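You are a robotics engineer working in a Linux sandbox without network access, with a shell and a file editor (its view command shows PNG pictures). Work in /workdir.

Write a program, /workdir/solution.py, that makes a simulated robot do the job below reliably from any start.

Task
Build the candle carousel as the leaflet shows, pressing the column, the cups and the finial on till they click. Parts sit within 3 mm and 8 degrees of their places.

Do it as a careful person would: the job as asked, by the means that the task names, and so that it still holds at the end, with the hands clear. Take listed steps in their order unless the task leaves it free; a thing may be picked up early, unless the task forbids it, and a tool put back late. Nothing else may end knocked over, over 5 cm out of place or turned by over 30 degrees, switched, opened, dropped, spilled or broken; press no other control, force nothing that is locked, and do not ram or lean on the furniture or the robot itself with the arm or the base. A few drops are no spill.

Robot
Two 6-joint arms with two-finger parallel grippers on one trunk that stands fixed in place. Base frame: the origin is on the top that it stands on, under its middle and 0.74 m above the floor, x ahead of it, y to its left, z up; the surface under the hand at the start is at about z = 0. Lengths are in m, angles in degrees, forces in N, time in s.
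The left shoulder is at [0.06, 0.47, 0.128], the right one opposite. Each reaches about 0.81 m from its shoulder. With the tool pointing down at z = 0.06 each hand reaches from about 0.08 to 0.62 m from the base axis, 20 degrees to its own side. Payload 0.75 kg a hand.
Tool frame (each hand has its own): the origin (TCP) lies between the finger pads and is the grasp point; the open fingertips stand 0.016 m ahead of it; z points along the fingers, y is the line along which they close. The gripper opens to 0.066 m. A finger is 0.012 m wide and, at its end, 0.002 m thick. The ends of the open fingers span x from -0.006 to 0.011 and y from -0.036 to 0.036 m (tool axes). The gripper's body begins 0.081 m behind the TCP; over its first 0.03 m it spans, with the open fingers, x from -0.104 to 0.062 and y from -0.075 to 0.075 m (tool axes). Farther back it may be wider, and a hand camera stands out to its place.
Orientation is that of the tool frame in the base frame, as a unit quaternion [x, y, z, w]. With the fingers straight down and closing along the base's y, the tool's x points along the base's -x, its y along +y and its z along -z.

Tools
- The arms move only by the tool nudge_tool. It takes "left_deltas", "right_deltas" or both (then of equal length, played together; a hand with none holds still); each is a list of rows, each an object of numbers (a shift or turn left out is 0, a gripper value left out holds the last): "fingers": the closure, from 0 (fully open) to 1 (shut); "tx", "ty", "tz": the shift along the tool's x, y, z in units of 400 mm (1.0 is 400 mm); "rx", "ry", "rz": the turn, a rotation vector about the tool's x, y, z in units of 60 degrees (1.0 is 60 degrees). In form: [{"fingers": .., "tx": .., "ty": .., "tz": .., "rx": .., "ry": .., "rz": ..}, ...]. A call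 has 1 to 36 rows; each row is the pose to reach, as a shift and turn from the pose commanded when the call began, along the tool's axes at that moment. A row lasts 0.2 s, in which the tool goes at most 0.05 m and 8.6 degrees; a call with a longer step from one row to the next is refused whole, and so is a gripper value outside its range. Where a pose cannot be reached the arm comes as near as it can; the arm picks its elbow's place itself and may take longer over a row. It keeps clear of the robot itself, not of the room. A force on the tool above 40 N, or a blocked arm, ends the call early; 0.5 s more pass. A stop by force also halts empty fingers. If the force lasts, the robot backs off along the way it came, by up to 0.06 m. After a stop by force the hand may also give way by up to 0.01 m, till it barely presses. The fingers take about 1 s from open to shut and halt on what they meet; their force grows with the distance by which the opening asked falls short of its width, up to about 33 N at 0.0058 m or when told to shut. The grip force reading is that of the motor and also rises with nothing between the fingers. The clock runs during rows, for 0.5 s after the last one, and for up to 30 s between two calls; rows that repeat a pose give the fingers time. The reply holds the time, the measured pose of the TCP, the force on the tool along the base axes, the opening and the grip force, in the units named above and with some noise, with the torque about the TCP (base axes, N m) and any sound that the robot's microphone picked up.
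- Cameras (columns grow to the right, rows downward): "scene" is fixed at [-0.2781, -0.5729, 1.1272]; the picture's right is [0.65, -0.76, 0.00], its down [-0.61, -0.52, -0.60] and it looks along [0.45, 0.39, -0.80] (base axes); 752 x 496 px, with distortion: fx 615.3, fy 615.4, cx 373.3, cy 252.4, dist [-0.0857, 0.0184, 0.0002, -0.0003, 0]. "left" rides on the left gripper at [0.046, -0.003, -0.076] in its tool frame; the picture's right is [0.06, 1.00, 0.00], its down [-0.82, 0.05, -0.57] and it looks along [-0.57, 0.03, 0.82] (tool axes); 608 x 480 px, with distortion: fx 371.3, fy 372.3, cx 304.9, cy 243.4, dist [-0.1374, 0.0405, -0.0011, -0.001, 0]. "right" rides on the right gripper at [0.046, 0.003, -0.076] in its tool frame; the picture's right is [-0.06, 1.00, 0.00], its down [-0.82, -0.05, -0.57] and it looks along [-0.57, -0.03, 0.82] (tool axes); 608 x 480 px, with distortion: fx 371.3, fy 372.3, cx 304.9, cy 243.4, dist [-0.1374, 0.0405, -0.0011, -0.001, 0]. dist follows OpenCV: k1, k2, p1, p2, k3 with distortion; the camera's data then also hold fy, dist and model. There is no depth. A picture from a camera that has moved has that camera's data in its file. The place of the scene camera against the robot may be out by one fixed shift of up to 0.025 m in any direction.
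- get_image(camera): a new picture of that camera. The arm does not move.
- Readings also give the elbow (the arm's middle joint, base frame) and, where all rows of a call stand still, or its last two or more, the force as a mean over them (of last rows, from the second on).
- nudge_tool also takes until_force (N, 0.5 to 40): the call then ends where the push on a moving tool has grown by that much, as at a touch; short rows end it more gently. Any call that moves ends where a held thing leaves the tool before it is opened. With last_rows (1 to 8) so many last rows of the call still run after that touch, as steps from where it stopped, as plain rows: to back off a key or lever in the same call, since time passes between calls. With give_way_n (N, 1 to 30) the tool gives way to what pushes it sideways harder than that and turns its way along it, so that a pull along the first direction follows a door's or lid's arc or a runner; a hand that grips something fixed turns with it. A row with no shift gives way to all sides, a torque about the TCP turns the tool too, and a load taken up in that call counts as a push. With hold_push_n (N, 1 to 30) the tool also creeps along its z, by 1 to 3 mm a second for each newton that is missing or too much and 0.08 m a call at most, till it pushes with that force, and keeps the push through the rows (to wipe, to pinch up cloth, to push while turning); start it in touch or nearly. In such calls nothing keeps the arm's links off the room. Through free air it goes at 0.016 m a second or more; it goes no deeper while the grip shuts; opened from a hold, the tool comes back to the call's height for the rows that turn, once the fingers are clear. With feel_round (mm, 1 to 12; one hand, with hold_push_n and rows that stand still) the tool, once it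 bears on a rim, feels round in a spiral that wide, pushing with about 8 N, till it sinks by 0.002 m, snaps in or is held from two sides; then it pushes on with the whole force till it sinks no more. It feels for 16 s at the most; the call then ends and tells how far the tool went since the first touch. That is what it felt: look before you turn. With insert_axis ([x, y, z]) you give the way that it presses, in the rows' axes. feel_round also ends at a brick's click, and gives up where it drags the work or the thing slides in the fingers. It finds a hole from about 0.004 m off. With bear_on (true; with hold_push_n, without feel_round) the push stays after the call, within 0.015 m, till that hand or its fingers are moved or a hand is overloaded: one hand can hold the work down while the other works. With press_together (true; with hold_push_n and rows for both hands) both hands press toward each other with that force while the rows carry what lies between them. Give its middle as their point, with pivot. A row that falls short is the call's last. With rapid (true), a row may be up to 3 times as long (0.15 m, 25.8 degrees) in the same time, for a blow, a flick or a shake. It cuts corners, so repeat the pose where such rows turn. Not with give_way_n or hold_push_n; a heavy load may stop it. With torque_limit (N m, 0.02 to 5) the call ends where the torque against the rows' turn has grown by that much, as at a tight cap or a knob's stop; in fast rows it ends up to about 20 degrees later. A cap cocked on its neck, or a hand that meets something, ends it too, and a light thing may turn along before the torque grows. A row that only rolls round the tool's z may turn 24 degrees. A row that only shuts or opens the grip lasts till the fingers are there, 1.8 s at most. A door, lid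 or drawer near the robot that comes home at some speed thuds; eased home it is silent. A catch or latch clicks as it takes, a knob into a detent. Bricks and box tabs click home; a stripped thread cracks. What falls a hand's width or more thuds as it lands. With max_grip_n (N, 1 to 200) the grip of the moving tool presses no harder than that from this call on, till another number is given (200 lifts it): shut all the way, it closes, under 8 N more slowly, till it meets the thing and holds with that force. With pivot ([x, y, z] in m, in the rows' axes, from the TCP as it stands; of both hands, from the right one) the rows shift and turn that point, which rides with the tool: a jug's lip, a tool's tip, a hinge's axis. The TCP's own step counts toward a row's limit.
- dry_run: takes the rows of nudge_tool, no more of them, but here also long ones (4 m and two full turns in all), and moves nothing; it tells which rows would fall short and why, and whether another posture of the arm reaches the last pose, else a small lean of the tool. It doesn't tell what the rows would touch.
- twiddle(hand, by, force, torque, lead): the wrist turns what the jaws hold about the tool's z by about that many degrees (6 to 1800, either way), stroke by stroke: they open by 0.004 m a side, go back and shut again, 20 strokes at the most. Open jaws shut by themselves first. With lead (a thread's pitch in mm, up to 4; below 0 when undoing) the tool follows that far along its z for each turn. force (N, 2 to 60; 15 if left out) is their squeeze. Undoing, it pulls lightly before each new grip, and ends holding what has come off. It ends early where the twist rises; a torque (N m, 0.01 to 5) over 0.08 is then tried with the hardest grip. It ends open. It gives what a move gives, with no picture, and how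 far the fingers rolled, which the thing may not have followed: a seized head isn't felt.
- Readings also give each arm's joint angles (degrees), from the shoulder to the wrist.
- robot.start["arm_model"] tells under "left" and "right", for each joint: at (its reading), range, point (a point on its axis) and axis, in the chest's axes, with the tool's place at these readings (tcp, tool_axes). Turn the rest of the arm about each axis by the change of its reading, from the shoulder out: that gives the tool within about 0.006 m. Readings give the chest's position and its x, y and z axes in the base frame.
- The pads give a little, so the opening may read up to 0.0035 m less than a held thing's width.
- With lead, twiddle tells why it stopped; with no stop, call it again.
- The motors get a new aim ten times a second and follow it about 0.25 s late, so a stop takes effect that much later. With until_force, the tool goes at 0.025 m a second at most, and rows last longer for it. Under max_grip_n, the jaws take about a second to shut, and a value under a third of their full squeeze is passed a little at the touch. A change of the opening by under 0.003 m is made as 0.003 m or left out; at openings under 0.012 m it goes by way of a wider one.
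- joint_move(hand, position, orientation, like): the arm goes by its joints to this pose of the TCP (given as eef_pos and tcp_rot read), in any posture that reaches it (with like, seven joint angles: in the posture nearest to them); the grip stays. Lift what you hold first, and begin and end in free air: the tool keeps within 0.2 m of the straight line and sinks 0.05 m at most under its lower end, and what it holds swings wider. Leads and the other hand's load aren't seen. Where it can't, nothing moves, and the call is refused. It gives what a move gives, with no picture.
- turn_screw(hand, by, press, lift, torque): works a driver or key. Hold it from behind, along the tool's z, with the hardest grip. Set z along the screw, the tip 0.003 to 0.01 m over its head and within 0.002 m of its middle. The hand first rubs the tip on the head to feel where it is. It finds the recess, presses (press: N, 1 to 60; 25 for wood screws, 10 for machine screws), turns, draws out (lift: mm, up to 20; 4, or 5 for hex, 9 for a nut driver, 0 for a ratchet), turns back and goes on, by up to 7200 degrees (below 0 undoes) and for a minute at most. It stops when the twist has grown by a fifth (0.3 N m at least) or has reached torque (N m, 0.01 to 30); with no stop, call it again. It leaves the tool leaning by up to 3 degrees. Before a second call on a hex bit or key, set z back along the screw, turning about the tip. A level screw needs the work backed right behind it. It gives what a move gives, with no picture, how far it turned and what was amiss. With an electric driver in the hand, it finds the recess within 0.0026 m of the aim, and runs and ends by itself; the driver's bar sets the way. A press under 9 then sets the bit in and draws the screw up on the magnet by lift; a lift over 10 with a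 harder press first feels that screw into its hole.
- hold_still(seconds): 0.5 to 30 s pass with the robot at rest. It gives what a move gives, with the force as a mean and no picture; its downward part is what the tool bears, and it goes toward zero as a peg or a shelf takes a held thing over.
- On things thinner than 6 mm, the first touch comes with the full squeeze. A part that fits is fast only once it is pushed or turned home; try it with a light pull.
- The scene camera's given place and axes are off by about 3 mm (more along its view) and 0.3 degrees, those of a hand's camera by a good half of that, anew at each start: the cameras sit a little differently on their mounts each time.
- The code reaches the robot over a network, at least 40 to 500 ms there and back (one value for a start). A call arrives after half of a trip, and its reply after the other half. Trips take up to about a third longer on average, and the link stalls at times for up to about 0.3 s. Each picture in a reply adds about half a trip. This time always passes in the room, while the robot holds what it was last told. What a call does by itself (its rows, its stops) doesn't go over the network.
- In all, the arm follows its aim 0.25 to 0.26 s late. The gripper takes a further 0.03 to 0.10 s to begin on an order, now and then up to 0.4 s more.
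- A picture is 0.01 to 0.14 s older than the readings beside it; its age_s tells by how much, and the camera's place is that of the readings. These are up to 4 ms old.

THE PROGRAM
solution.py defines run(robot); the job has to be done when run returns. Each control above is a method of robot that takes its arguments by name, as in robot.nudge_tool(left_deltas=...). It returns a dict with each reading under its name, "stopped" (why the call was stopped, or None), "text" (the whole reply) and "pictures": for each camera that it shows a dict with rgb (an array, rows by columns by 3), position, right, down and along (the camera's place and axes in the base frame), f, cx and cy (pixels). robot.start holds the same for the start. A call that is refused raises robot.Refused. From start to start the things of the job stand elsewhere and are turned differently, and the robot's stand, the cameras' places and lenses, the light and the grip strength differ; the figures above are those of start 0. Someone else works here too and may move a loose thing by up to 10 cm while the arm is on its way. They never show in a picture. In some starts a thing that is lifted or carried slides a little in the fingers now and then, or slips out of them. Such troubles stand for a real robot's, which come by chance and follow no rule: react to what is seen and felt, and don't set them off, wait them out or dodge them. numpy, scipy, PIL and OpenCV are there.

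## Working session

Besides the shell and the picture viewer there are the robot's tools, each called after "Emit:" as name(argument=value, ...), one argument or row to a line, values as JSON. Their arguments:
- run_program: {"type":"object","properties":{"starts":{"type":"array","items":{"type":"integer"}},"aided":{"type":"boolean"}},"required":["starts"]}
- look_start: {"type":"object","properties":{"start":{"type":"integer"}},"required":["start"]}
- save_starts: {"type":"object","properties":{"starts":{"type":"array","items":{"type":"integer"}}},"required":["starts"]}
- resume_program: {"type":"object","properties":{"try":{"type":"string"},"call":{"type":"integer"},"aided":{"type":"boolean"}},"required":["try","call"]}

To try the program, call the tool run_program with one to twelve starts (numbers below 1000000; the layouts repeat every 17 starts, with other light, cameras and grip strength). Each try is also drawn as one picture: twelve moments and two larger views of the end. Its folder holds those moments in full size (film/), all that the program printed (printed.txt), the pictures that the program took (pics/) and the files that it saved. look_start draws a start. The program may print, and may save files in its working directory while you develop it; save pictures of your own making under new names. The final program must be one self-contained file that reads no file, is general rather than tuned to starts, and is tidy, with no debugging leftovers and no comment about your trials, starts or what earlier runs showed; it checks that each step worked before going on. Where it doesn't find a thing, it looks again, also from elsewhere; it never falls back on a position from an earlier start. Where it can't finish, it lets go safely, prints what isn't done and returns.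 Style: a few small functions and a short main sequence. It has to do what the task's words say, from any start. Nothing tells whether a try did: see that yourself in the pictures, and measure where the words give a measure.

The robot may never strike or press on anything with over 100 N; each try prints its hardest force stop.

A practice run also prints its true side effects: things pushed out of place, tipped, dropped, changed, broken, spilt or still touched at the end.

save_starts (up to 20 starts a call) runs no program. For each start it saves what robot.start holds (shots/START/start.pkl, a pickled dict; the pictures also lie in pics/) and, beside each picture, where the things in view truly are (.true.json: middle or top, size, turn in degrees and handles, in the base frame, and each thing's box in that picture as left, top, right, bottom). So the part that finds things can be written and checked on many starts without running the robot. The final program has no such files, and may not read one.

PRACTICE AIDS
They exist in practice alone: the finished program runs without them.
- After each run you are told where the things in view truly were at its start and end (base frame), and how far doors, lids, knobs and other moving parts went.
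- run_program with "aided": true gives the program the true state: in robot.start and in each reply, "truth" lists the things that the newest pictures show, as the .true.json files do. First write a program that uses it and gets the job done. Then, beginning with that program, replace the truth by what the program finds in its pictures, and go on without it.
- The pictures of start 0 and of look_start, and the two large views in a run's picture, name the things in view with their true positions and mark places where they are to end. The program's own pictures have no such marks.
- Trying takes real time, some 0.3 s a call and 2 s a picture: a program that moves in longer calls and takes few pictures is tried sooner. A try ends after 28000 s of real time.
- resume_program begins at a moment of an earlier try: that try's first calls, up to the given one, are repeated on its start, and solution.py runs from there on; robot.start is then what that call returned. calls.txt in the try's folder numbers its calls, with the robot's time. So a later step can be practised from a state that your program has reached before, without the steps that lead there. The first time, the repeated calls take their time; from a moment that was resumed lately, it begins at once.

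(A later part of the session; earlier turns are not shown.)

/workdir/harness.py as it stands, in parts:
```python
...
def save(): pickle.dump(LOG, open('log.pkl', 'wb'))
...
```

```bash
cd /workdir; diff final_v1.py solution.py; ls; ls tries 2>/dev/null | tail -5
```

```text
1226a1227,1256
> def blade_pinches(rolls, yaws):
>     """Tool poses in a vane's frame that pinch its blade, by hold and approach, then by these turns askew."""
>     holds = np.array([shift(x * MM, 0, 0.0076) @ turn("x", 30) for x in (38, 50, 62, 74)])
>     squares = turn("z", np.r_[-60:61:15, 120:241:15]) @ turn("x", [[90], [-90]]) @ shift(*-PAD)
>     skews = turn("x", rolls) @ turn("y", yaws)
>     return (holds[:, None, None] @ skews @ squares.reshape(-1, 1, 4, 4)).reshape(-1, len(skews), 4, 4)
> 
> 
> def best_pull(shop, vane, seats):
>     """How to lift a lying vane into the open by its blade, or None.
> 
>     Gives the arm, its grip, the vane's pose in the hand once the pads have squared it, and the last tool pose."""
>     rolls, yaws = np.mgrid[-30:31:15, -20:21:10].reshape(2, -1)
>     pinches, relief, options = blade_pinches(rolls, yaws), shop.relief([vane], vane.floor()), [(UNFIT, None)]
>     leaving = np.min([grip_costs(shop, seat, vane) for seat in seats + shop.stands(VANE)], axis=0)
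>     for arm in shop.arms:
>         taking = awkwardness(arm, relief, VANE, vane.pose @ pinches) + abs(yaws) / 20
>         usable, taking = pinches[np.isfinite(taking).any(1)], taking[np.isfinite(taking).any(1)]
>         for place in itertools.islice(resting_places(shop, vane), 300 * bool(len(usable))):
>             ends = shift(z=8 * MM) @ place.pose @ usable[:, yaws == 0]
>             costs = taking.min(1, keepdims=True) + awkwardness(arm, relief, VANE, ends)
>             hold, roll = np.unravel_index(costs.argmin(), costs.shape)
>             if np.isfinite(costs.min()):
>                 onward = grip_costs(shop, place, vane)
>                 then = min(best_move(VANE, onward, leaving)[0], REGRIP + onward.min())
>                 grip, held = usable[hold, taking[hold].argmin()], inv(usable[hold, len(yaws) // 2])
>                 options.append((costs.min() + then, (arm, grip, held, ends[hold, roll])))
>     return min(options, key=lambda option: option[0])[1]
> 
> 
1591a1622,1631
> def pull_out(shop, vane, arm, grip, held, end):
>     """Carries a vane by its blade to a free place, where it is then sought anew."""
>     shop.use(arm)
>     take(shop, arm, vane, grip)
>     arm.load.pose = held
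>     travel(arm, shop.relief(), arm.reach(shift(z=LIFT) @ end))
>     arm.glide(end, 0.25)
>     let_go(arm, shop.relief(floor=0))
> 
> 
1709a1750,1752
>     for hub in [part for part in shop.built if part.kind is HUB]:
>         with contextlib.suppress(Setback):
>             refit_host(shop, hub, views)
1712,1714d1754
<             if seat.kind is HUB and seat in shop.built:
<                 with contextlib.suppress(Setback):
<                     refit_host(shop, seat, views)
1736,1737c1776,1781
<     shove(shop, max(shop.due(seats[0].kind), key=lambda part: tilt(part.pose)))
<     raise Setback(f"a {seats[0].kind.name} lay where no hand could take it")
---
>     stray = max(shop.due(seats[0].kind), key=lambda part: tilt(part.pose))
>     if planned := stray.kind is VANE and best_pull(shop, stray, seats):
>         pull_out(shop, stray, *planned)
>     else:
>         shove(shop, stray)
>     raise Setback(f"a {stray.kind.name} lay where no hand could take it")
1764a1809,1813
>     for seat, part in itertools.product(shop.free(shop.steps[2]), shop.loose):
>         if part.kind is CANDLE and seat.host in shop.built and sits_in(seat, part.pose, 4 * MM):
>             shop.loose.remove(part)
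>             shop.built.append(seat)
>             raise Setback("a candle that was missed stands in its cup after all")
bak29
bak30
bak31
bak32
bak33
bak34
dev
final_v1.py
harness.py
ins
lsall.py
pics
runs
shots
solution.py
src
st
start0
sy
```

Emit:
run_program(
  starts=[478,479,480,481,482,483,484,485,486,487,488,489],
  aided=false,
)

```text
start 478: the program ran to its end; ended at 1694 s after 1070 calls; force stops 0; side effects: none; picture: runs/042_start478/film.png
truly, at the start (base frame, m): star base middle [0.337, -0.042, 0.03], turned -90.0 degrees; carousel candle middle [0.303, 0.321, 0.059], turned -90.0 degrees; carousel candle middle [0.303, 0.277, 0.059], turned -90.0 degrees; carousel candle middle [0.303, 0.233, 0.059], turned -90.0 degrees; carousel candle middle [0.303, 0.189, 0.059], turned -90.0 degrees; carousel candle middle [0.303, 0.145, 0.059], turned -90.0 degrees; fan hub middle [0.468, -0.177, 0.033], turned -90.0 degrees; fan vane middle [0.443, 0.32, 0.041], turned 0.0 degrees; fan vane middle [0.443, 0.258, 0.041], turned 0.0 degrees; fan vane middle [0.443, 0.196, 0.041], turned 0.0 degrees; fan vane middle [0.443, -0.28, 0.041], turned 0.0 degrees; fan vane middle [0.443, -0.342, 0.041], turned 0.0 degrees; fan vane middle [0.443, -0.404, 0.041], turned 0.0 degrees; centre column middle [0.481, 0.14, 0.027], turned 65.0 degrees; candle cup middle [0.267, -0.249, 0.027], turned 56.0 degrees; candle cup middle [0.346, -0.205, 0.027], turned -139.0 degrees
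truly, at the end (base frame, m): star base middle [0.337, -0.042, 0.03], turned -90.0 degrees; carousel candle middle [0.354, 0.038, 0.086], turned -175.0 degrees; carousel candle middle [0.261, 0.008, 0.086], turned 2.0 degrees; carousel candle middle [0.26, -0.091, 0.087], turned -18.0 degrees; carousel candle middle [0.354, -0.121, 0.086], turned -64.0 degrees; fan hub middle [0.328, -0.042, 0.207], turned -140.0 degrees; fan vane middle [0.261, -0.018, 0.206], turned 160.0 degrees; fan vane middle [0.395, -0.067, 0.206], turned -20.0 degrees; fan vane middle [0.382, 0.003, 0.208], turned 40.0 degrees; fan vane middle [0.273, -0.088, 0.203], turned -140.0 degrees; fan vane middle [0.316, 0.028, 0.208], turned 100.0 degrees; fan vane middle [0.34, -0.112, 0.204], turned -80.0 degrees; centre column middle [0.328, -0.042, 0.124], turned 44.0 degrees; candle cup middle [0.26, -0.091, 0.049], turned -19.0 degrees; candle cup middle [0.354, -0.122, 0.049], turned -89.0 degrees; candle cup middle [0.354, 0.038, 0.049], turned -5.0 degrees
Setback: the right arm fell short: stopped in row 7 (right hand): the held thing left the tool; the commanded pose is now the measured one
Setback: the right hand does not get to its place
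The carousel is built.

start 479: the program ran to its end; ended at 1530 s after 1087 calls; force stops 0; side effects: none; picture: runs/042_start479/film.png
truly, at the start (base frame, m): star base middle [0.287, -0.092, 0.03], turned -90.0 degrees; carousel candle middle [0.253, 0.271, 0.059], turned -90.0 degrees; carousel candle middle [0.253, 0.227, 0.059], turned -90.0 degrees; carousel candle middle [0.253, 0.183, 0.059], turned -90.0 degrees; carousel candle middle [0.253, 0.139, 0.059], turned -90.0 degrees; carousel candle middle [0.253, 0.095, 0.059], turned -90.0 degrees; fan hub middle [0.418, -0.227, 0.033], turned -90.0 degrees; fan vane middle [0.393, 0.27, 0.041], turned 0.0 degrees; fan vane middle [0.393, 0.208, 0.041], turned 0.0 degrees; fan vane middle [0.393, 0.146, 0.041], turned 0.0 degrees; fan vane middle [0.393, -0.33, 0.041], turned 0.0 degrees; fan vane middle [0.393, -0.392, 0.041], turned 0.0 degrees; fan vane middle [0.393, -0.454, 0.041], turned 0.0 degrees; centre column middle [0.372, 0.051, 0.027], turned -28.0 degrees; candle cup middle [0.28, -0.279, 0.027], turned 92.0 degrees; candle cup middle [0.199, -0.336, 0.027], turned 92.0 degrees
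truly, at the end (base frame, m): star base middle [0.287, -0.092, 0.03], turned -90.0 degrees; carousel candle middle [0.21, -0.043, 0.086], turned -51.0 degrees; carousel candle middle [0.304, -0.012, 0.087], turned 32.0 degrees; carousel candle middle [0.363, -0.093, 0.087], turned 7.0 degrees; carousel candle middle [0.21, -0.141, 0.086], turned -130.0 degrees; fan hub middle [0.278, -0.092, 0.207], turned 152.0 degrees; fan vane middle [0.215, -0.058, 0.203], turned 152.0 degrees; fan vane middle [0.28, -0.163, 0.208], turned -88.0 degrees; fan vane middle [0.338, -0.055, 0.207], turned 32.0 degrees; fan vane middle [0.276, -0.021, 0.204], turned 92.0 degrees; fan vane middle [0.34, -0.126, 0.209], turned -28.0 degrees; fan vane middle [0.217, -0.129, 0.205], turned -148.0 degrees; centre column middle [0.278, -0.092, 0.124], turned 45.0 degrees; candle cup middle [0.304, -0.012, 0.049], turned 121.0 degrees; candle cup middle [0.21, -0.043, 0.049], turned -56.0 degrees; candle cup middle [0.362, -0.093, 0.049], turned -102.0 degrees
Setback: the right arm fell short: stopped in row 6 (right hand): the held thing left the tool; the commanded pose is now the measured one
The carousel is built.

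start 480: the program ran to its end; ended at 1532 s after 1033 calls; force stops 0; side effects: none; picture: runs/042_start480/film.png
truly, at the start (base frame, m): star base middle [0.337, 0.008, 0.03], turned -90.0 degrees; carousel candle middle [0.303, 0.371, 0.059], turned -90.0 degrees; carousel candle middle [0.303, 0.327, 0.059], turned -90.0 degrees; carousel candle middle [0.303, 0.283, 0.059], turned -90.0 degrees; carousel candle middle [0.303, 0.239, 0.059], turned -90.0 degrees; carousel candle middle [0.303, 0.195, 0.059], turned -90.0 degrees; fan hub middle [0.468, -0.127, 0.033], turned -90.0 degrees; fan vane middle [0.443, 0.37, 0.041], turned 0.0 degrees; fan vane middle [0.443, 0.308, 0.041], turned 0.0 degrees; fan vane middle [0.443, 0.246, 0.041], turned 0.0 degrees; fan vane middle [0.443, -0.23, 0.041], turned 0.0 degrees; fan vane middle [0.443, -0.292, 0.041], turned 0.0 degrees; fan vane middle [0.443, -0.354, 0.041], turned 0.0 degrees; centre column middle [0.477, 0.173, 0.027], turned -120.0 degrees; candle cup middle [0.183, -0.247, 0.015], turned 64.0 degrees; candle cup middle [0.381, -0.163, 0.027], turned 5.0 degrees
truly, at the end (base frame, m): star base middle [0.337, 0.008, 0.03], turned -90.0 degrees; carousel candle middle [0.354, 0.088, 0.086], turned 0.0 degrees; carousel candle middle [0.26, 0.058, 0.086], turned 10.0 degrees; carousel candle middle [0.26, -0.041, 0.086], turned -91.0 degrees; carousel candle middle [0.412, 0.008, 0.086], turned -145.0 degrees; carousel candle middle [0.354, -0.072, 0.086], turned -146.0 degrees; fan hub middle [0.328, 0.009, 0.207], turned -39.0 degrees; fan vane middle [0.394, 0.034, 0.203], turned 21.0 degrees; fan vane middle [0.272, 0.053, 0.205], turned 141.0 degrees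; fan vane middle [0.317, -0.062, 0.209], turned -99.0 degrees; fan vane middle [0.383, -0.037, 0.206], turned -39.0 degrees; fan vane middle [0.262, -0.017, 0.208], turned -159.0 degrees; fan vane middle [0.339, 0.079, 0.203], turned 81.0 degrees; centre column middle [0.328, 0.008, 0.124], turned 42.0 degrees; candle cup middle [0.26, -0.041, 0.049], turned 163.0 degrees; candle cup middle [0.26, 0.058, 0.049], turned 26.0 degrees
Setback: a cup is not where it was
Setback: a cup is not where it was
Setback: a cup is not where it was
The carousel is built.

start 481: the program ran to its end; ended at 1910 s after 1202 calls; force stops 0; side effects: none; picture: runs/042_start481/film.png
truly, at the start (base frame, m): star base middle [0.337, 0.008, 0.03], turned -90.0 degrees; carousel candle middle [0.303, 0.371, 0.059], turned -90.0 degrees; carousel candle middle [0.303, 0.327, 0.059], turned -90.0 degrees; carousel candle middle [0.303, 0.283, 0.059], turned -90.0 degrees; carousel candle middle [0.303, 0.239, 0.059], turned -90.0 degrees; carousel candle middle [0.303, 0.195, 0.059], turned -90.0 degrees; fan hub middle [0.468, -0.127, 0.033], turned -90.0 degrees; fan vane middle [0.443, 0.37, 0.041], turned 0.0 degrees; fan vane middle [0.443, 0.308, 0.04], turned 0.0 degrees; fan vane middle [0.443, 0.246, 0.041], turned 0.0 degrees; fan vane middle [0.443, -0.23, 0.041], turned 0.0 degrees; fan vane middle [0.443, -0.292, 0.041], turned 0.0 degrees; fan vane middle [0.443, -0.354, 0.041], turned 0.0 degrees; centre column middle [0.512, -0.049, 0.024], turned 16.0 degrees; candle cup middle [0.169, -0.3, 0.015], turned -100.0 degrees; candle cup middle [0.326, -0.16, 0.027], turned -152.0 degrees
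truly, at the end (base frame, m): star base middle [0.337, 0.007, 0.03], turned -90.0 degrees; carousel candle middle [0.26, -0.042, 0.086], turned 44.0 degrees; carousel candle middle [0.26, 0.057, 0.087], turned 79.0 degrees; carousel candle middle [0.412, 0.007, 0.086], turned 22.0 degrees; carousel candle middle [0.354, 0.088, 0.086], turned 157.0 degrees; carousel candle middle [0.355, -0.073, 0.086], turned -136.0 degrees; fan hub middle [0.328, 0.007, 0.207], turned 150.0 degrees; fan vane middle [0.266, -0.028, 0.203], turned -150.0 degrees; fan vane middle [0.389, -0.029, 0.207], turned -30.0 degrees; fan vane middle [0.329, 0.079, 0.206], turned 90.0 degrees; fan vane middle [0.266, 0.044, 0.204], turned 150.0 degrees; fan vane middle [0.39, 0.042, 0.208], turned 30.0 degrees; fan vane middle [0.327, -0.064, 0.205], turned -90.0 degrees; centre column middle [0.328, 0.008, 0.124], turned -140.0 degrees; candle cup middle [0.26, 0.057, 0.049], turned -7.0 degrees; candle cup middle [0.354, -0.072, 0.049], turned 10.0 degrees
Setback: a finial is not where it was
Setback: a finial lay where no hand could take it
Setback: a finial lay where no hand could take it
Setback: a finial lay where no hand could take it
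Setback: a finial lay where no hand could take it
Setback: a finial lay where no hand could take it
Setback: a finial lay where no hand could take it
Setback: a finial lay where no hand could take it
Setback: a finial lay where no hand could take it
Setback: a finial lay where no hand could take it
Not fitted: finial

start 482: the program ran to its end; ended at 1750 s after 1071 calls; force stops 0; side effects: none; picture: runs/042_start482/film.png
truly, at the start (base frame, m): star base middle [0.337, 0.108, 0.03], turned -90.0 degrees; carousel candle middle [0.303, 0.471, 0.059], turned -90.0 degrees; carousel candle middle [0.303, 0.427, 0.059], turned -90.0 degrees; carousel candle middle [0.303, 0.383, 0.059], turned -90.0 degrees; carousel candle middle [0.303, 0.339, 0.059], turned -90.0 degrees; carousel candle middle [0.303, 0.295, 0.059], turned -90.0 degrees; fan hub middle [0.468, -0.027, 0.033], turned -90.0 degrees; fan vane middle [0.443, 0.47, 0.041], turned 0.0 degrees; fan vane middle [0.443, 0.408, 0.041], turned 0.0 degrees; fan vane middle [0.443, 0.346, 0.041], turned 0.0 degrees; fan vane middle [0.443, -0.13, 0.041], turned 0.0 degrees; fan vane middle [0.443, -0.192, 0.041], turned 0.0 degrees; fan vane middle [0.443, -0.254, 0.041], turned 0.0 degrees; centre column middle [0.494, 0.269, 0.027], turned 82.0 degrees; candle cup middle [0.187, -0.179, 0.018], turned 22.0 degrees; candle cup middle [0.323, -0.115, 0.027], turned -90.0 degrees
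truly, at the end (base frame, m): star base middle [0.337, 0.108, 0.03], turned -90.0 degrees; carousel candle middle [0.259, 0.058, 0.086], turned -120.0 degrees; carousel candle middle [0.412, 0.107, 0.087], turned 20.0 degrees; carousel candle middle [0.354, 0.188, 0.086], turned 72.0 degrees; carousel candle middle [0.353, 0.028, 0.087], turned 60.0 degrees; carousel candle middle [0.26, 0.158, 0.086], turned 78.0 degrees; fan hub middle [0.328, 0.108, 0.207], turned -47.0 degrees; fan vane middle [0.307, 0.039, 0.206], turned -107.0 degrees; fan vane middle [0.279, 0.159, 0.206], turned 133.0 degrees; fan vane middle [0.348, 0.176, 0.206], turned 73.0 degrees; fan vane middle [0.377, 0.056, 0.206], turned -47.0 degrees; fan vane middle [0.397, 0.124, 0.206], turned 13.0 degrees; fan vane middle [0.259, 0.091, 0.206], turned -167.0 degrees; centre column middle [0.328, 0.108, 0.124], turned 47.0 degrees; candle cup middle [0.412, 0.107, 0.049], turned -70.0 degrees; candle cup middle [0.354, 0.028, 0.049], turned 112.0 degrees
Setback: a cup is not where it was
The carousel is built.

start 483: the program ran to its end; ended at 1357 s after 1008 calls; force stops 0; side effects: none; picture: runs/042_start483/film.png
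truly, at the start (base frame, m): star base middle [0.337, -0.042, 0.03], turned -90.0 degrees; carousel candle middle [0.303, 0.321, 0.059], turned -90.0 degrees; carousel candle middle [0.303, 0.277, 0.059], turned -90.0 degrees; carousel candle middle [0.303, 0.233, 0.059], turned -90.0 degrees; carousel candle middle [0.303, 0.189, 0.059], turned -90.0 degrees; carousel candle middle [0.303, 0.145, 0.059], turned -90.0 degrees; fan hub middle [0.468, -0.177, 0.033], turned -90.0 degrees; fan vane middle [0.443, 0.32, 0.041], turned 0.0 degrees; fan vane middle [0.443, 0.258, 0.041], turned 0.0 degrees; fan vane middle [0.443, 0.196, 0.041], turned 0.0 degrees; fan vane middle [0.443, -0.28, 0.041], turned 0.0 degrees; fan vane middle [0.443, -0.342, 0.041], turned 0.0 degrees; fan vane middle [0.443, -0.404, 0.041], turned 0.0 degrees; centre column middle [0.454, 0.118, 0.027], turned -135.0 degrees; candle cup middle [0.2, -0.271, 0.015], turned -52.0 degrees; candle cup middle [0.317, -0.21, 0.027], turned -4.0 degrees
truly, at the end (base frame, m): star base middle [0.337, -0.042, 0.03], turned -90.0 degrees; carousel candle middle [0.354, 0.038, 0.086], turned -10.0 degrees; carousel candle middle [0.26, -0.092, 0.086], turned -132.0 degrees; carousel candle middle [0.261, 0.009, 0.087], turned 127.0 degrees; carousel candle middle [0.412, -0.042, 0.086], turned 111.0 degrees; carousel candle middle [0.354, -0.121, 0.086], turned -131.0 degrees; fan hub middle [0.328, -0.042, 0.207], turned 33.0 degrees; fan vane middle [0.387, -0.003, 0.209], turned 33.0 degrees; fan vane middle [0.324, 0.029, 0.208], turned 93.0 degrees; fan vane middle [0.331, -0.113, 0.203], turned -87.0 degrees; fan vane middle [0.391, -0.074, 0.207], turned -27.0 degrees; fan vane middle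 [0.268, -0.08, 0.202], turned -147.0 degrees; fan vane middle [0.264, -0.01, 0.205], turned 153.0 degrees; centre column middle [0.328, -0.042, 0.124], turned 44.0 degrees; candle cup middle [0.26, 0.008, 0.049], turned 46.0 degrees; candle cup middle [0.26, -0.091, 0.049], turned 22.0 degrees
The carousel is built.

start 484: the program ran to its end; ended at 1432 s after 1043 calls; force stops 0; side effects: none; picture: runs/042_start484/film.png
truly, at the start (base frame, m): star base middle [0.337, 0.008, 0.03], turned -90.0 degrees; carousel candle middle [0.303, 0.371, 0.059], turned -90.0 degrees; carousel candle middle [0.303, 0.327, 0.059], turned -90.0 degrees; carousel candle middle [0.303, 0.283, 0.059], turned -90.0 degrees; carousel candle middle [0.303, 0.239, 0.059], turned -90.0 degrees; carousel candle middle [0.303, 0.195, 0.059], turned -90.0 degrees; fan hub middle [0.468, -0.127, 0.033], turned -90.0 degrees; fan vane middle [0.443, 0.37, 0.041], turned 0.0 degrees; fan vane middle [0.443, 0.308, 0.041], turned 0.0 degrees; fan vane middle [0.443, 0.246, 0.041], turned 0.0 degrees; fan vane middle [0.443, -0.23, 0.041], turned 0.0 degrees; fan vane middle [0.443, -0.292, 0.041], turned 0.0 degrees; fan vane middle [0.443, -0.354, 0.041], turned 0.0 degrees; centre column middle [0.424, 0.183, 0.027], turned 164.0 degrees; candle cup middle [0.24, -0.261, 0.027], turned 166.0 degrees; candle cup middle [0.37, -0.148, 0.027], turned 65.0 degrees
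truly, at the end (base frame, m): star base middle [0.337, 0.007, 0.03], turned -90.0 degrees; carousel candle middle [0.354, 0.087, 0.086], turned -24.0 degrees; carousel candle middle [0.412, 0.007, 0.086], turned 53.0 degrees; carousel candle middle [0.259, -0.042, 0.086], turned 178.0 degrees; carousel candle middle [0.26, 0.056, 0.086], turned 87.0 degrees; carousel candle middle [0.354, -0.072, 0.087], turned -81.0 degrees; fan hub middle [0.328, 0.007, 0.207], turned -162.0 degrees; fan vane middle [0.395, 0.029, 0.203], turned 18.0 degrees; fan vane middle [0.313, -0.062, 0.206], turned -102.0 degrees; fan vane middle [0.275, 0.054, 0.208], turned 138.0 degrees; fan vane middle [0.381, -0.04, 0.203], turned -42.0 degrees; fan vane middle [0.26, -0.015, 0.209], turned -162.0 degrees; fan vane middle [0.342, 0.077, 0.206], turned 78.0 degrees; centre column middle [0.328, 0.007, 0.124], turned 40.0 degrees; candle cup middle [0.259, -0.042, 0.049], turned 98.0 degrees; candle cup middle [0.353, -0.072, 0.049], turned 12.0 degrees
The carousel is built.

start 485: the program ran to its end; ended at 1620 s after 1025 calls; force stops 0; side effects: none; picture: runs/042_start485/film.png
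truly, at the start (base frame, m): star base middle [0.337, 0.008, 0.03], turned -90.0 degrees; carousel candle middle [0.303, 0.371, 0.059], turned -90.0 degrees; carousel candle middle [0.303, 0.327, 0.059], turned -90.0 degrees; carousel candle middle [0.303, 0.283, 0.059], turned -90.0 degrees; carousel candle middle [0.303, 0.239, 0.059], turned -90.0 degrees; carousel candle middle [0.303, 0.195, 0.059], turned -90.0 degrees; fan hub middle [0.468, -0.127, 0.033], turned -90.0 degrees; fan vane middle [0.443, 0.37, 0.041], turned 0.0 degrees; fan vane middle [0.443, 0.308, 0.04], turned 0.0 degrees; fan vane middle [0.443, 0.246, 0.041], turned 0.0 degrees; fan vane middle [0.443, -0.23, 0.041], turned 0.0 degrees; fan vane middle [0.443, -0.292, 0.041], turned 0.0 degrees; fan vane middle [0.443, -0.354, 0.041], turned 0.0 degrees; centre column middle [0.392, 0.185, 0.026], turned 61.0 degrees; candle cup middle [0.188, -0.258, 0.015], turned -130.0 degrees; candle cup middle [0.323, -0.215, 0.027], turned -90.0 degrees
truly, at the end (base frame, m): star base middle [0.337, 0.008, 0.03], turned -90.0 degrees; carousel candle middle [0.26, 0.057, 0.086], turned -106.0 degrees; carousel candle middle [0.354, 0.087, 0.086], turned 100.0 degrees; carousel candle middle [0.26, -0.041, 0.086], turned -101.0 degrees; carousel candle middle [0.412, 0.008, 0.087], turned 50.0 degrees; carousel candle middle [0.355, -0.072, 0.087], turned -149.0 degrees; fan hub middle [0.328, 0.008, 0.207], turned -147.0 degrees; fan vane middle [0.268, -0.031, 0.202], turned -147.0 degrees; fan vane middle [0.391, -0.024, 0.208], turned -27.0 degrees; fan vane middle [0.387, 0.047, 0.209], turned 33.0 degrees; fan vane middle [0.264, 0.04, 0.203], turned 153.0 degrees; fan vane middle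 [0.324, 0.079, 0.206], turned 93.0 degrees; fan vane middle [0.331, -0.063, 0.205], turned -87.0 degrees; centre column middle [0.328, 0.008, 0.124], turned 60.0 degrees; candle cup middle [0.26, -0.041, 0.049], turned -9.0 degrees; candle cup middle [0.412, 0.008, 0.049], turned -69.0 degrees
The carousel is built.

start 486: the program ran to its end; ended at 1992 s after 1116 calls; force stops 0; side effects: none; picture: runs/042_start486/film.png
truly, at the start (base frame, m): star base middle [0.337, 0.008, 0.03], turned -90.0 degrees; carousel candle middle [0.303, 0.371, 0.059], turned -90.0 degrees; carousel candle middle [0.303, 0.327, 0.059], turned -90.0 degrees; carousel candle middle [0.303, 0.283, 0.059], turned -90.0 degrees; carousel candle middle [0.303, 0.239, 0.059], turned -90.0 degrees; carousel candle middle [0.303, 0.195, 0.059], turned -90.0 degrees; fan hub middle [0.468, -0.127, 0.033], turned -90.0 degrees; fan vane middle [0.443, 0.37, 0.041], turned 0.0 degrees; fan vane middle [0.443, 0.308, 0.041], turned 0.0 degrees; fan vane middle [0.443, 0.246, 0.041], turned 0.0 degrees; fan vane middle [0.443, -0.23, 0.041], turned 0.0 degrees; fan vane middle [0.443, -0.292, 0.041], turned 0.0 degrees; fan vane middle [0.443, -0.354, 0.041], turned 0.0 degrees; centre column middle [0.481, 0.027, 0.027], turned -117.0 degrees; candle cup middle [0.168, -0.237, 0.015], turned -73.0 degrees; candle cup middle [0.365, -0.168, 0.027], turned -7.0 degrees
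truly, at the end (base frame, m): star base middle [0.337, 0.008, 0.03], turned -90.0 degrees; carousel candle middle [0.26, 0.058, 0.087], turned -18.0 degrees; carousel candle middle [0.26, -0.041, 0.087], turned -107.0 degrees; carousel candle middle [0.412, 0.008, 0.086], turned -144.0 degrees; carousel candle middle [0.353, -0.071, 0.087], turned -20.0 degrees; fan hub middle [0.327, 0.009, 0.207], turned -41.0 degrees; fan vane middle [0.274, 0.055, 0.202], turned 139.0 degrees; fan vane middle [0.26, -0.015, 0.205], turned -161.0 degrees; fan vane middle [0.395, 0.032, 0.208], turned 19.0 degrees; fan vane middle [0.341, 0.078, 0.204], turned 79.0 degrees; fan vane middle [0.313, -0.061, 0.207], turned -101.0 degrees; fan vane middle [0.381, -0.038, 0.209], turned -41.0 degrees; centre column middle [0.328, 0.008, 0.124], turned -160.0 degrees; candle cup middle [0.26, 0.058, 0.049], turned 5.0 degrees; candle cup middle [0.412, 0.008, 0.049], turned 93.0 degrees; candle cup middle [0.354, 0.088, 0.049], turned -22.0 degrees
Setback: a cup is not where it was
Setback: a cup is not where it was
The carousel is built.

start 487: the program ran to its end; ended at 1599 s after 1115 calls; force stops 0; side effects: none; picture: runs/042_start487/film.png
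truly, at the start (base frame, m): star base middle [0.337, 0.008, 0.03], turned -90.0 degrees; carousel candle middle [0.303, 0.371, 0.059], turned -90.0 degrees; carousel candle middle [0.303, 0.327, 0.059], turned -90.0 degrees; carousel candle middle [0.303, 0.283, 0.059], turned -90.0 degrees; carousel candle middle [0.303, 0.239, 0.059], turned -90.0 degrees; carousel candle middle [0.303, 0.195, 0.059], turned -90.0 degrees; fan hub middle [0.468, -0.127, 0.033], turned -90.0 degrees; fan vane middle [0.443, 0.37, 0.041], turned 0.0 degrees; fan vane middle [0.443, 0.308, 0.04], turned 0.0 degrees; fan vane middle [0.443, 0.246, 0.041], turned 0.0 degrees; fan vane middle [0.443, -0.23, 0.041], turned 0.0 degrees; fan vane middle [0.443, -0.292, 0.041], turned 0.0 degrees; fan vane middle [0.443, -0.354, 0.041], turned 0.0 degrees; centre column middle [0.4, 0.18, 0.026], turned 70.0 degrees; candle cup middle [0.294, -0.141, 0.027], turned 18.0 degrees; candle cup middle [0.323, -0.215, 0.027], turned -90.0 degrees
truly, at the end (base frame, m): star base middle [0.337, 0.008, 0.03], turned -90.0 degrees; carousel candle middle [0.353, 0.088, 0.086], turned 2.0 degrees; carousel candle middle [0.412, 0.007, 0.086], turned 49.0 degrees; carousel candle middle [0.259, -0.042, 0.086], turned -32.0 degrees; carousel candle middle [0.26, 0.057, 0.086], turned -121.0 degrees; carousel candle middle [0.355, -0.072, 0.086], turned -35.0 degrees; fan hub middle [0.328, 0.007, 0.207], turned -138.0 degrees; fan vane middle [0.275, -0.041, 0.202], turned -138.0 degrees; fan vane middle [0.395, -0.014, 0.207], turned -18.0 degrees; fan vane middle [0.313, 0.077, 0.207], turned 102.0 degrees; fan vane middle [0.343, -0.062, 0.204], turned -78.0 degrees; fan vane middle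 [0.26, 0.029, 0.204], turned 162.0 degrees; fan vane middle [0.38, 0.055, 0.209], turned 42.0 degrees; centre column middle [0.328, 0.008, 0.124], turned 61.0 degrees; candle cup middle [0.354, -0.072, 0.049], turned -28.0 degrees; candle cup middle [0.26, -0.042, 0.049], turned -155.0 degrees
Setback: a cup is not where it was
The carousel is built.

start 488: the program ran to its end; ended at 1422 s after 1017 calls; force stops 0; side effects: none; picture: runs/042_start488/film.png
truly, at the start (base frame, m): star base middle [0.337, 0.008, 0.03], turned -90.0 degrees; carousel candle middle [0.303, 0.371, 0.059], turned -90.0 degrees; carousel candle middle [0.303, 0.327, 0.059], turned -90.0 degrees; carousel candle middle [0.303, 0.283, 0.059], turned -90.0 degrees; carousel candle middle [0.303, 0.239, 0.059], turned -90.0 degrees; carousel candle middle [0.303, 0.195, 0.059], turned -90.0 degrees; fan hub middle [0.468, -0.127, 0.033], turned -90.0 degrees; fan vane middle [0.443, 0.37, 0.041], turned 0.0 degrees; fan vane middle [0.443, 0.308, 0.041], turned 0.0 degrees; fan vane middle [0.443, 0.246, 0.041], turned 0.0 degrees; fan vane middle [0.443, -0.23, 0.041], turned 0.0 degrees; fan vane middle [0.443, -0.292, 0.04], turned 0.0 degrees; fan vane middle [0.443, -0.354, 0.041], turned 0.0 degrees; centre column middle [0.484, 0.172, 0.027], turned -110.0 degrees; candle cup middle [0.2, -0.333, 0.018], turned -102.0 degrees; candle cup middle [0.32, -0.184, 0.027], turned 95.0 degrees
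truly, at the end (base frame, m): star base middle [0.337, 0.008, 0.03], turned -90.0 degrees; carousel candle middle [0.412, 0.008, 0.086], turned 28.0 degrees; carousel candle middle [0.259, -0.04, 0.086], turned -34.0 degrees; carousel candle middle [0.354, 0.088, 0.086], turned -129.0 degrees; carousel candle middle [0.26, 0.058, 0.086], turned -96.0 degrees; carousel candle middle [0.353, -0.072, 0.086], turned -75.0 degrees; fan hub middle [0.328, 0.008, 0.207], turned -35.0 degrees; fan vane middle [0.392, 0.039, 0.205], turned 25.0 degrees; fan vane middle [0.269, 0.048, 0.206], turned 145.0 degrees; fan vane middle [0.322, -0.063, 0.206], turned -95.0 degrees; fan vane middle [0.334, 0.079, 0.206], turned 85.0 degrees; fan vane middle [0.387, -0.032, 0.205], turned -35.0 degrees; fan vane middle [0.264, -0.022, 0.206], turned -155.0 degrees; centre column middle [0.328, 0.008, 0.124], turned 44.0 degrees; candle cup middle [0.412, 0.008, 0.049], turned 168.0 degrees; candle cup middle [0.354, 0.088, 0.049], turned -92.0 degrees
The carousel is built.

start 489: the program ran to its end; ended at 1689 s after 1128 calls; force stops 0; side effects: none; picture: runs/042_start489/film.png
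truly, at the start (base frame, m): star base middle [0.337, 0.008, 0.03], turned -90.0 degrees; carousel candle middle [0.303, 0.371, 0.059], turned -90.0 degrees; carousel candle middle [0.303, 0.327, 0.059], turned -90.0 degrees; carousel candle middle [0.303, 0.283, 0.059], turned -90.0 degrees; carousel candle middle [0.303, 0.239, 0.059], turned -90.0 degrees; carousel candle middle [0.303, 0.195, 0.059], turned -90.0 degrees; fan hub middle [0.468, -0.127, 0.033], turned -90.0 degrees; fan vane middle [0.443, 0.37, 0.041], turned 0.0 degrees; fan vane middle [0.443, 0.308, 0.041], turned 0.0 degrees; fan vane middle [0.443, 0.246, 0.041], turned 0.0 degrees; fan vane middle [0.443, -0.23, 0.041], turned 0.0 degrees; fan vane middle [0.443, -0.292, 0.041], turned 0.0 degrees; fan vane middle [0.443, -0.354, 0.041], turned 0.0 degrees; centre column middle [0.494, 0.134, 0.027], turned 80.0 degrees; candle cup middle [0.191, -0.276, 0.015], turned -148.0 degrees; candle cup middle [0.385, -0.141, 0.027], turned 21.0 degrees
truly, at the end (base frame, m): star base middle [0.337, 0.007, 0.03], turned -90.0 degrees; carousel candle middle [0.26, 0.057, 0.086], turned -128.0 degrees; carousel candle middle [0.261, -0.042, 0.087], turned -34.0 degrees; carousel candle middle [0.412, 0.007, 0.086], turned 58.0 degrees; carousel candle middle [0.353, -0.073, 0.087], turned -158.0 degrees; fan hub middle [0.328, 0.008, 0.207], turned -92.0 degrees; fan vane middle [0.388, -0.03, 0.206], turned -32.0 degrees; fan vane middle [0.267, 0.045, 0.205], turned 148.0 degrees; fan vane middle [0.39, 0.041, 0.203], turned 28.0 degrees; fan vane middle [0.325, -0.063, 0.209], turned -92.0 degrees; fan vane middle [0.265, -0.026, 0.208], turned -152.0 degrees; fan vane middle [0.33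, 0.079, 0.202], turned 88.0 degrees; centre column middle [0.327, 0.008, 0.124], turned 46.0 degrees; candle cup middle [0.353, -0.072, 0.05], turned -156.0 degrees; candle cup middle [0.26, -0.042, 0.049], turned -66.0 degrees; candle cup middle [0.354, 0.087, 0.049], turned 125.0 degrees
Setback: the star base is not where it was
The carousel is built.
```

```bash
cd /workdir; md5sum solution.py; cp solution.py final_v2.py; ls runs/042_start481 runs/042_start481/pics | head -40; ls runs/042_start481/pics | wc -l; tail -5 runs/042_start481/calls.txt
```

```text
b01e5a48fa00e72768bd754340173c7b  solution.py
runs/042_start481:
calls.txt
film
film.png
pics
printed.txt
solution.py

runs/042_start481/pics:
000_left.json
000_left.png
000_right.json
000_right.png
000_scene.json
000_scene.png
008_left.json
008_left.png
016_left.json
016_left.png
018_left.json
018_left.png
020_left.json
020_left.png
023_left.json
023_left.png
025_left.json
025_left.png
028_left.json
028_left.png
030_left.json
030_left.png
033_left.json
033_left.png
037_left.json
037_left.png
039_left.json
039_left.png
042_left.json
042_left.png
044_left.json
414
1198 1906.1 s nudge_tool
1199 1907.1 s nudge_tool
1200 1908.0 s joint_move
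1201 1909.0 s nudge_tool
1202 1910.1 s nudge_tool
```

View /workdir/runs/042_start481/film.png

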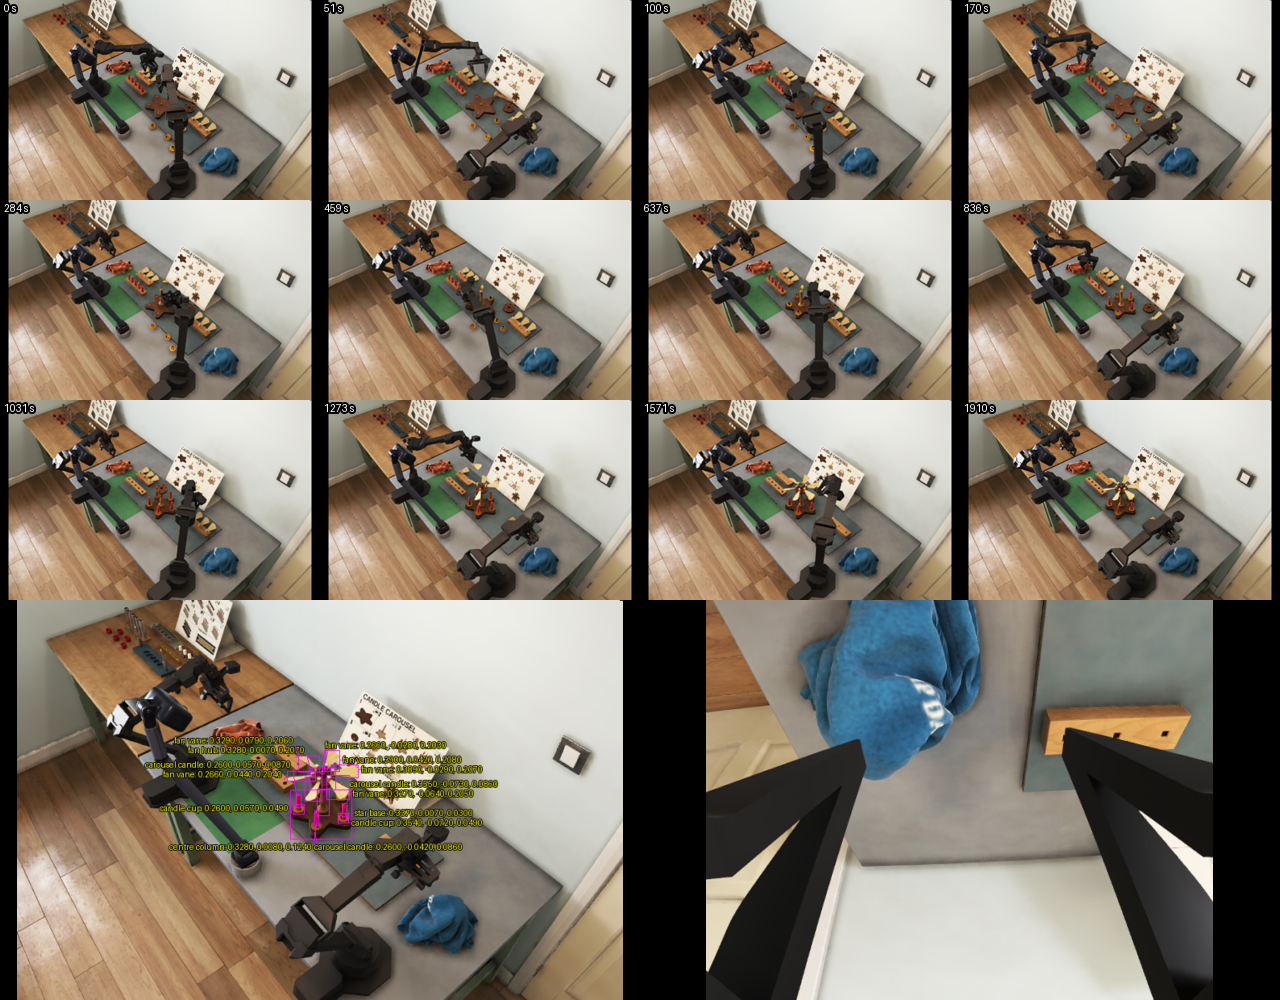

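```bash
cd /workdir; cat runs/042_start481/printed.txt; ls runs/042_start481/pics | grep png | tail -50 | tr '\n' ' '; sed -n 1040,1202p runs/042_start481/calls.txt | awk '{printf "%s:%s:%s ", $1,$2,$4}'
```

```text
Setback: a finial is not where it was
Setback: a finial lay where no hand could take it
Setback: a finial lay where no hand could take it
Setback: a finial lay where no hand could take it
Setback: a finial lay where no hand could take it
Setback: a finial lay where no hand could take it
Setback: a finial lay where no hand could take it
Setback: a finial lay where no hand could take it
Setback: a finial lay where no hand could take it
Setback: a finial lay where no hand could take it
Not fitted: finial
677_right.png 680_right.png 687_right.png 690_right.png 694_right.png 724_right.png 729_right.png 732_right.png 738_right.png 739_right.png 743_right.png 746_right.png 765_right.png 769_right.png 773_right.png 780_right.png 781_right.png 784_right.png 787_right.png 805_right.png 828_right.png 831_right.png 834_right.png 840_right.png 841_right.png 843_right.png 846_right.png 871_right.png 877_left.png 880_left.png 887_left.png 888_left.png 890_left.png 893_left.png 913_left.png 917_left.png 920_left.png 926_left.png 927_left.png 932_left.png 935_left.png 958_left.png 962_left.png 973_left.png 979_left.png 982_left.png 991_left.png 992_left.png 995_left.png 998_left.png 1040:1572.2:nudge_tool 1041:1572.3:get_image 1042:1578.0:nudge_tool 1043:1579.4:nudge_tool 1044:1580.3:joint_move 1045:1584.1:nudge_tool 1046:1585.4:nudge_tool 1047:1585.5:get_image 1048:1588.3:nudge_tool 1049:1588.5:get_image 1050:1595.5:nudge_tool 1051:1597.6:nudge_tool 1052:1598.6:nudge_tool 1053:1602.5:nudge_tool 1054:1603.9:nudge_tool 1055:1604.0:get_image 1056:1608.0:nudge_tool 1057:1609.4:nudge_tool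 1058:1610.3:joint_move 1059:1614.1:nudge_tool 1060:1614.9:nudge_tool 1061:1615.0:get_image 1062:1620.2:nudge_tool 1063:1621.1:nudge_tool 1064:1621.9:joint_move 1065:1625.8:nudge_tool 1066:1627.2:nudge_tool 1067:1627.3:get_image 1068:1630.9:nudge_tool 1069:1631.0:get_image 1070:1636.4:nudge_tool 1071:1638.2:nudge_tool 1072:1639.0:joint_move 1073:1642.9:nudge_tool 1074:1644.7:nudge_tool 1075:1646.0:nudge_tool 1076:1647.3:nudge_tool 1077:1648.3:nudge_tool 1078:1650.8:nudge_tool 1079:1653.0:nudge_tool 1080:1656.9:nudge_tool 1081:1658.8:nudge_tool 1082:1660.6:nudge_tool 1083:1664.4:nudge_tool 1084:1668.3:nudge_tool 1085:1669.7:nudge_tool 1086:1669.8:get_image 1087:1673.8:nudge_tool 1088:1677.6:nudge_tool 1089:1679.0:nudge_tool 1090:1679.9:joint_move 1091:1684.0:nudge_tool 1092:1684.8:nudge_tool 1093:1684.9:get_image 1094:1690.0:nudge_tool 1095:1690.8:nudge_tool 1096:1691.7:joint_move 1097:1695.5:nudge_tool 1098:1697.0:nudge_tool 1099:1697.1:get_image 1100:1699.1:nudge_tool 1101:1699.2:get_image 1102:1707.4:nudge_tool 1103:1709.4:nudge_tool 1104:1710.4:nudge_tool 1105:1714.3:nudge_tool 1106:1715.5:nudge_tool 1107:1715.6:get_image 1108:1719.6:nudge_tool 1109:1720.8:nudge_tool 1110:1721.7:joint_move 1111:1724.8:nudge_tool 1112:1724.9:get_image 1113:1729.2:nudge_tool 1114:1730.1:joint_move 1115:1733.9:nudge_tool 1116:1735.3:nudge_tool 1117:1735.4:get_image 1118:1737.4:nudge_tool 1119:1737.5:get_image 1120:1745.0:nudge_tool 1121:1747.1:nudge_tool 1122:1748.9:nudge_tool 1123:1749.7:joint_move 1124:1753.6:nudge_tool 1125:1754.8:nudge_tool 1126:1755.8:nudge_tool 1127:1757.1:nudge_tool 1128:1758.1:nudge_tool 1129:1760.7:nudge_tool 1130:1762.9:nudge_tool 1131:1766.8:nudge_tool 1132:1767.7:nudge_tool 1133:1769.5:nudge_tool 1134:1773.2:nudge_tool 1135:1773.3:get_image 1136:1777.1:nudge_tool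 1137:1778.0:joint_move 1138:1781.9:nudge_tool 1139:1783.9:nudge_tool 1140:1784.0:get_image 1141:1789.3:nudge_tool 1142:1791.3:nudge_tool 1143:1792.2:joint_move 1144:1796.0:nudge_tool 1145:1797.9:nudge_tool 1146:1798.0:get_image 1147:1800.6:nudge_tool 1148:1800.7:get_image 1149:1808.4:nudge_tool 1150:1809.2:nudge_tool 1151:1810.2:nudge_tool 1152:1814.1:nudge_tool 1153:1815.1:nudge_tool 1154:1815.2:get_image 1155:1819.2:nudge_tool 1156:1820.2:nudge_tool 1157:1821.1:joint_move 1158:1825.0:nudge_tool 1159:1825.2:get_image 1160:1830.8:nudge_tool 1161:1831.7:nudge_tool 1162:1832.5:joint_move 1163:1836.5:nudge_tool 1164:1838.5:nudge_tool 1165:1838.6:get_image 1166:1841.3:nudge_tool 1167:1841.4:get_image 1168:1848.1:nudge_tool 1169:1850.0:nudge_tool 1170:1851.0:nudge_tool 1171:1854.8:nudge_tool 1172:1858.8:nudge_tool 1173:1859.8:nudge_tool 1174:1859.9:get_image 1175:1863.8:nudge_tool 1176:1867.7:nudge_tool 1177:1868.7:nudge_tool 1178:1869.6:joint_move 1179:1873.6:nudge_tool 1180:1874.4:nudge_tool 1181:1874.5:get_image 1182:1880.0:nudge_tool 1183:1880.8:nudge_tool 1184:1881.6:joint_move 1185:1885.5:nudge_tool 1186:1887.5:nudge_tool 1187:1887.6:get_image 1188:1890.4:nudge_tool 1189:1890.5:get_image 1190:1892.5:nudge_tool 1191:1892.7:get_image 1192:1894.4:nudge_tool 1193:1894.5:get_image 1194:1896.9:nudge_tool 1195:1897.0:get_image 1196:1904.2:nudge_tool 1197:1905.1:nudge_tool 1198:1906.1:nudge_tool 1199:1907.1:nudge_tool 1200:1908.0:joint_move 1201:1909.0:nudge_tool 1202:1910.1:nudge_tool 
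```

```bash
cd /workdir; cat > /tmp/mont.py <<'E'
import sys,glob,os
from PIL import Image,ImageDraw
out=sys.argv[1]; fs=sys.argv[3:]; cols=int(sys.argv[2])
w=1600//cols; h=w*480//608
im=Image.new('RGB',(w*cols,h*((len(fs)+cols-1)//cols)))
for i,f in enumerate(fs):
    t=Image.open(f).convert('RGB').resize((w,h),Image.LANCZOS)
    ImageDraw.Draw(t).text((3,3),f.split('start')[-1].replace('/pics',''),fill=(255,255,0))
    im.paste(t,((i%cols)*w,(i//cols)*h))
im.save(out)
E
fs=""; for s in 478 479 480 481 482 483 484 485 486 487 488 489; do fs="$fs $(ls runs/042_start$s/pics/*.png | sort -t/ -k4 -n | tail -2 | tr '\n' ' ')"; done; python /tmp/mont.py /tmp/last.png 6 $fs
python /tmp/mont.py /tmp/f481.png 5 $(ls runs/042_start481/pics/*.png | sort -t/ -k4 -n | tail -45 | head -25)
```

```text
(no output)
```

```bash
cd /workdir; srt(){ ls $1/pics/*.png | awk -F/ '{n=$NF; sub(/_.*/,"",n); print n+0, $0}' | sort -n | cut -d' ' -f2; }
fs=""; for s in 478 479 480 481 482 483 484 485 486 487 488 489; do fs="$fs $(srt runs/042_start$s | tail -2 | tr '\n' ' ')"; done; python /tmp/mont.py /tmp/last.png 6 $fs
python /tmp/mont.py /tmp/f481.png 6 $(srt runs/042_start481 | tail -36)
```

```text
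(no output)
```

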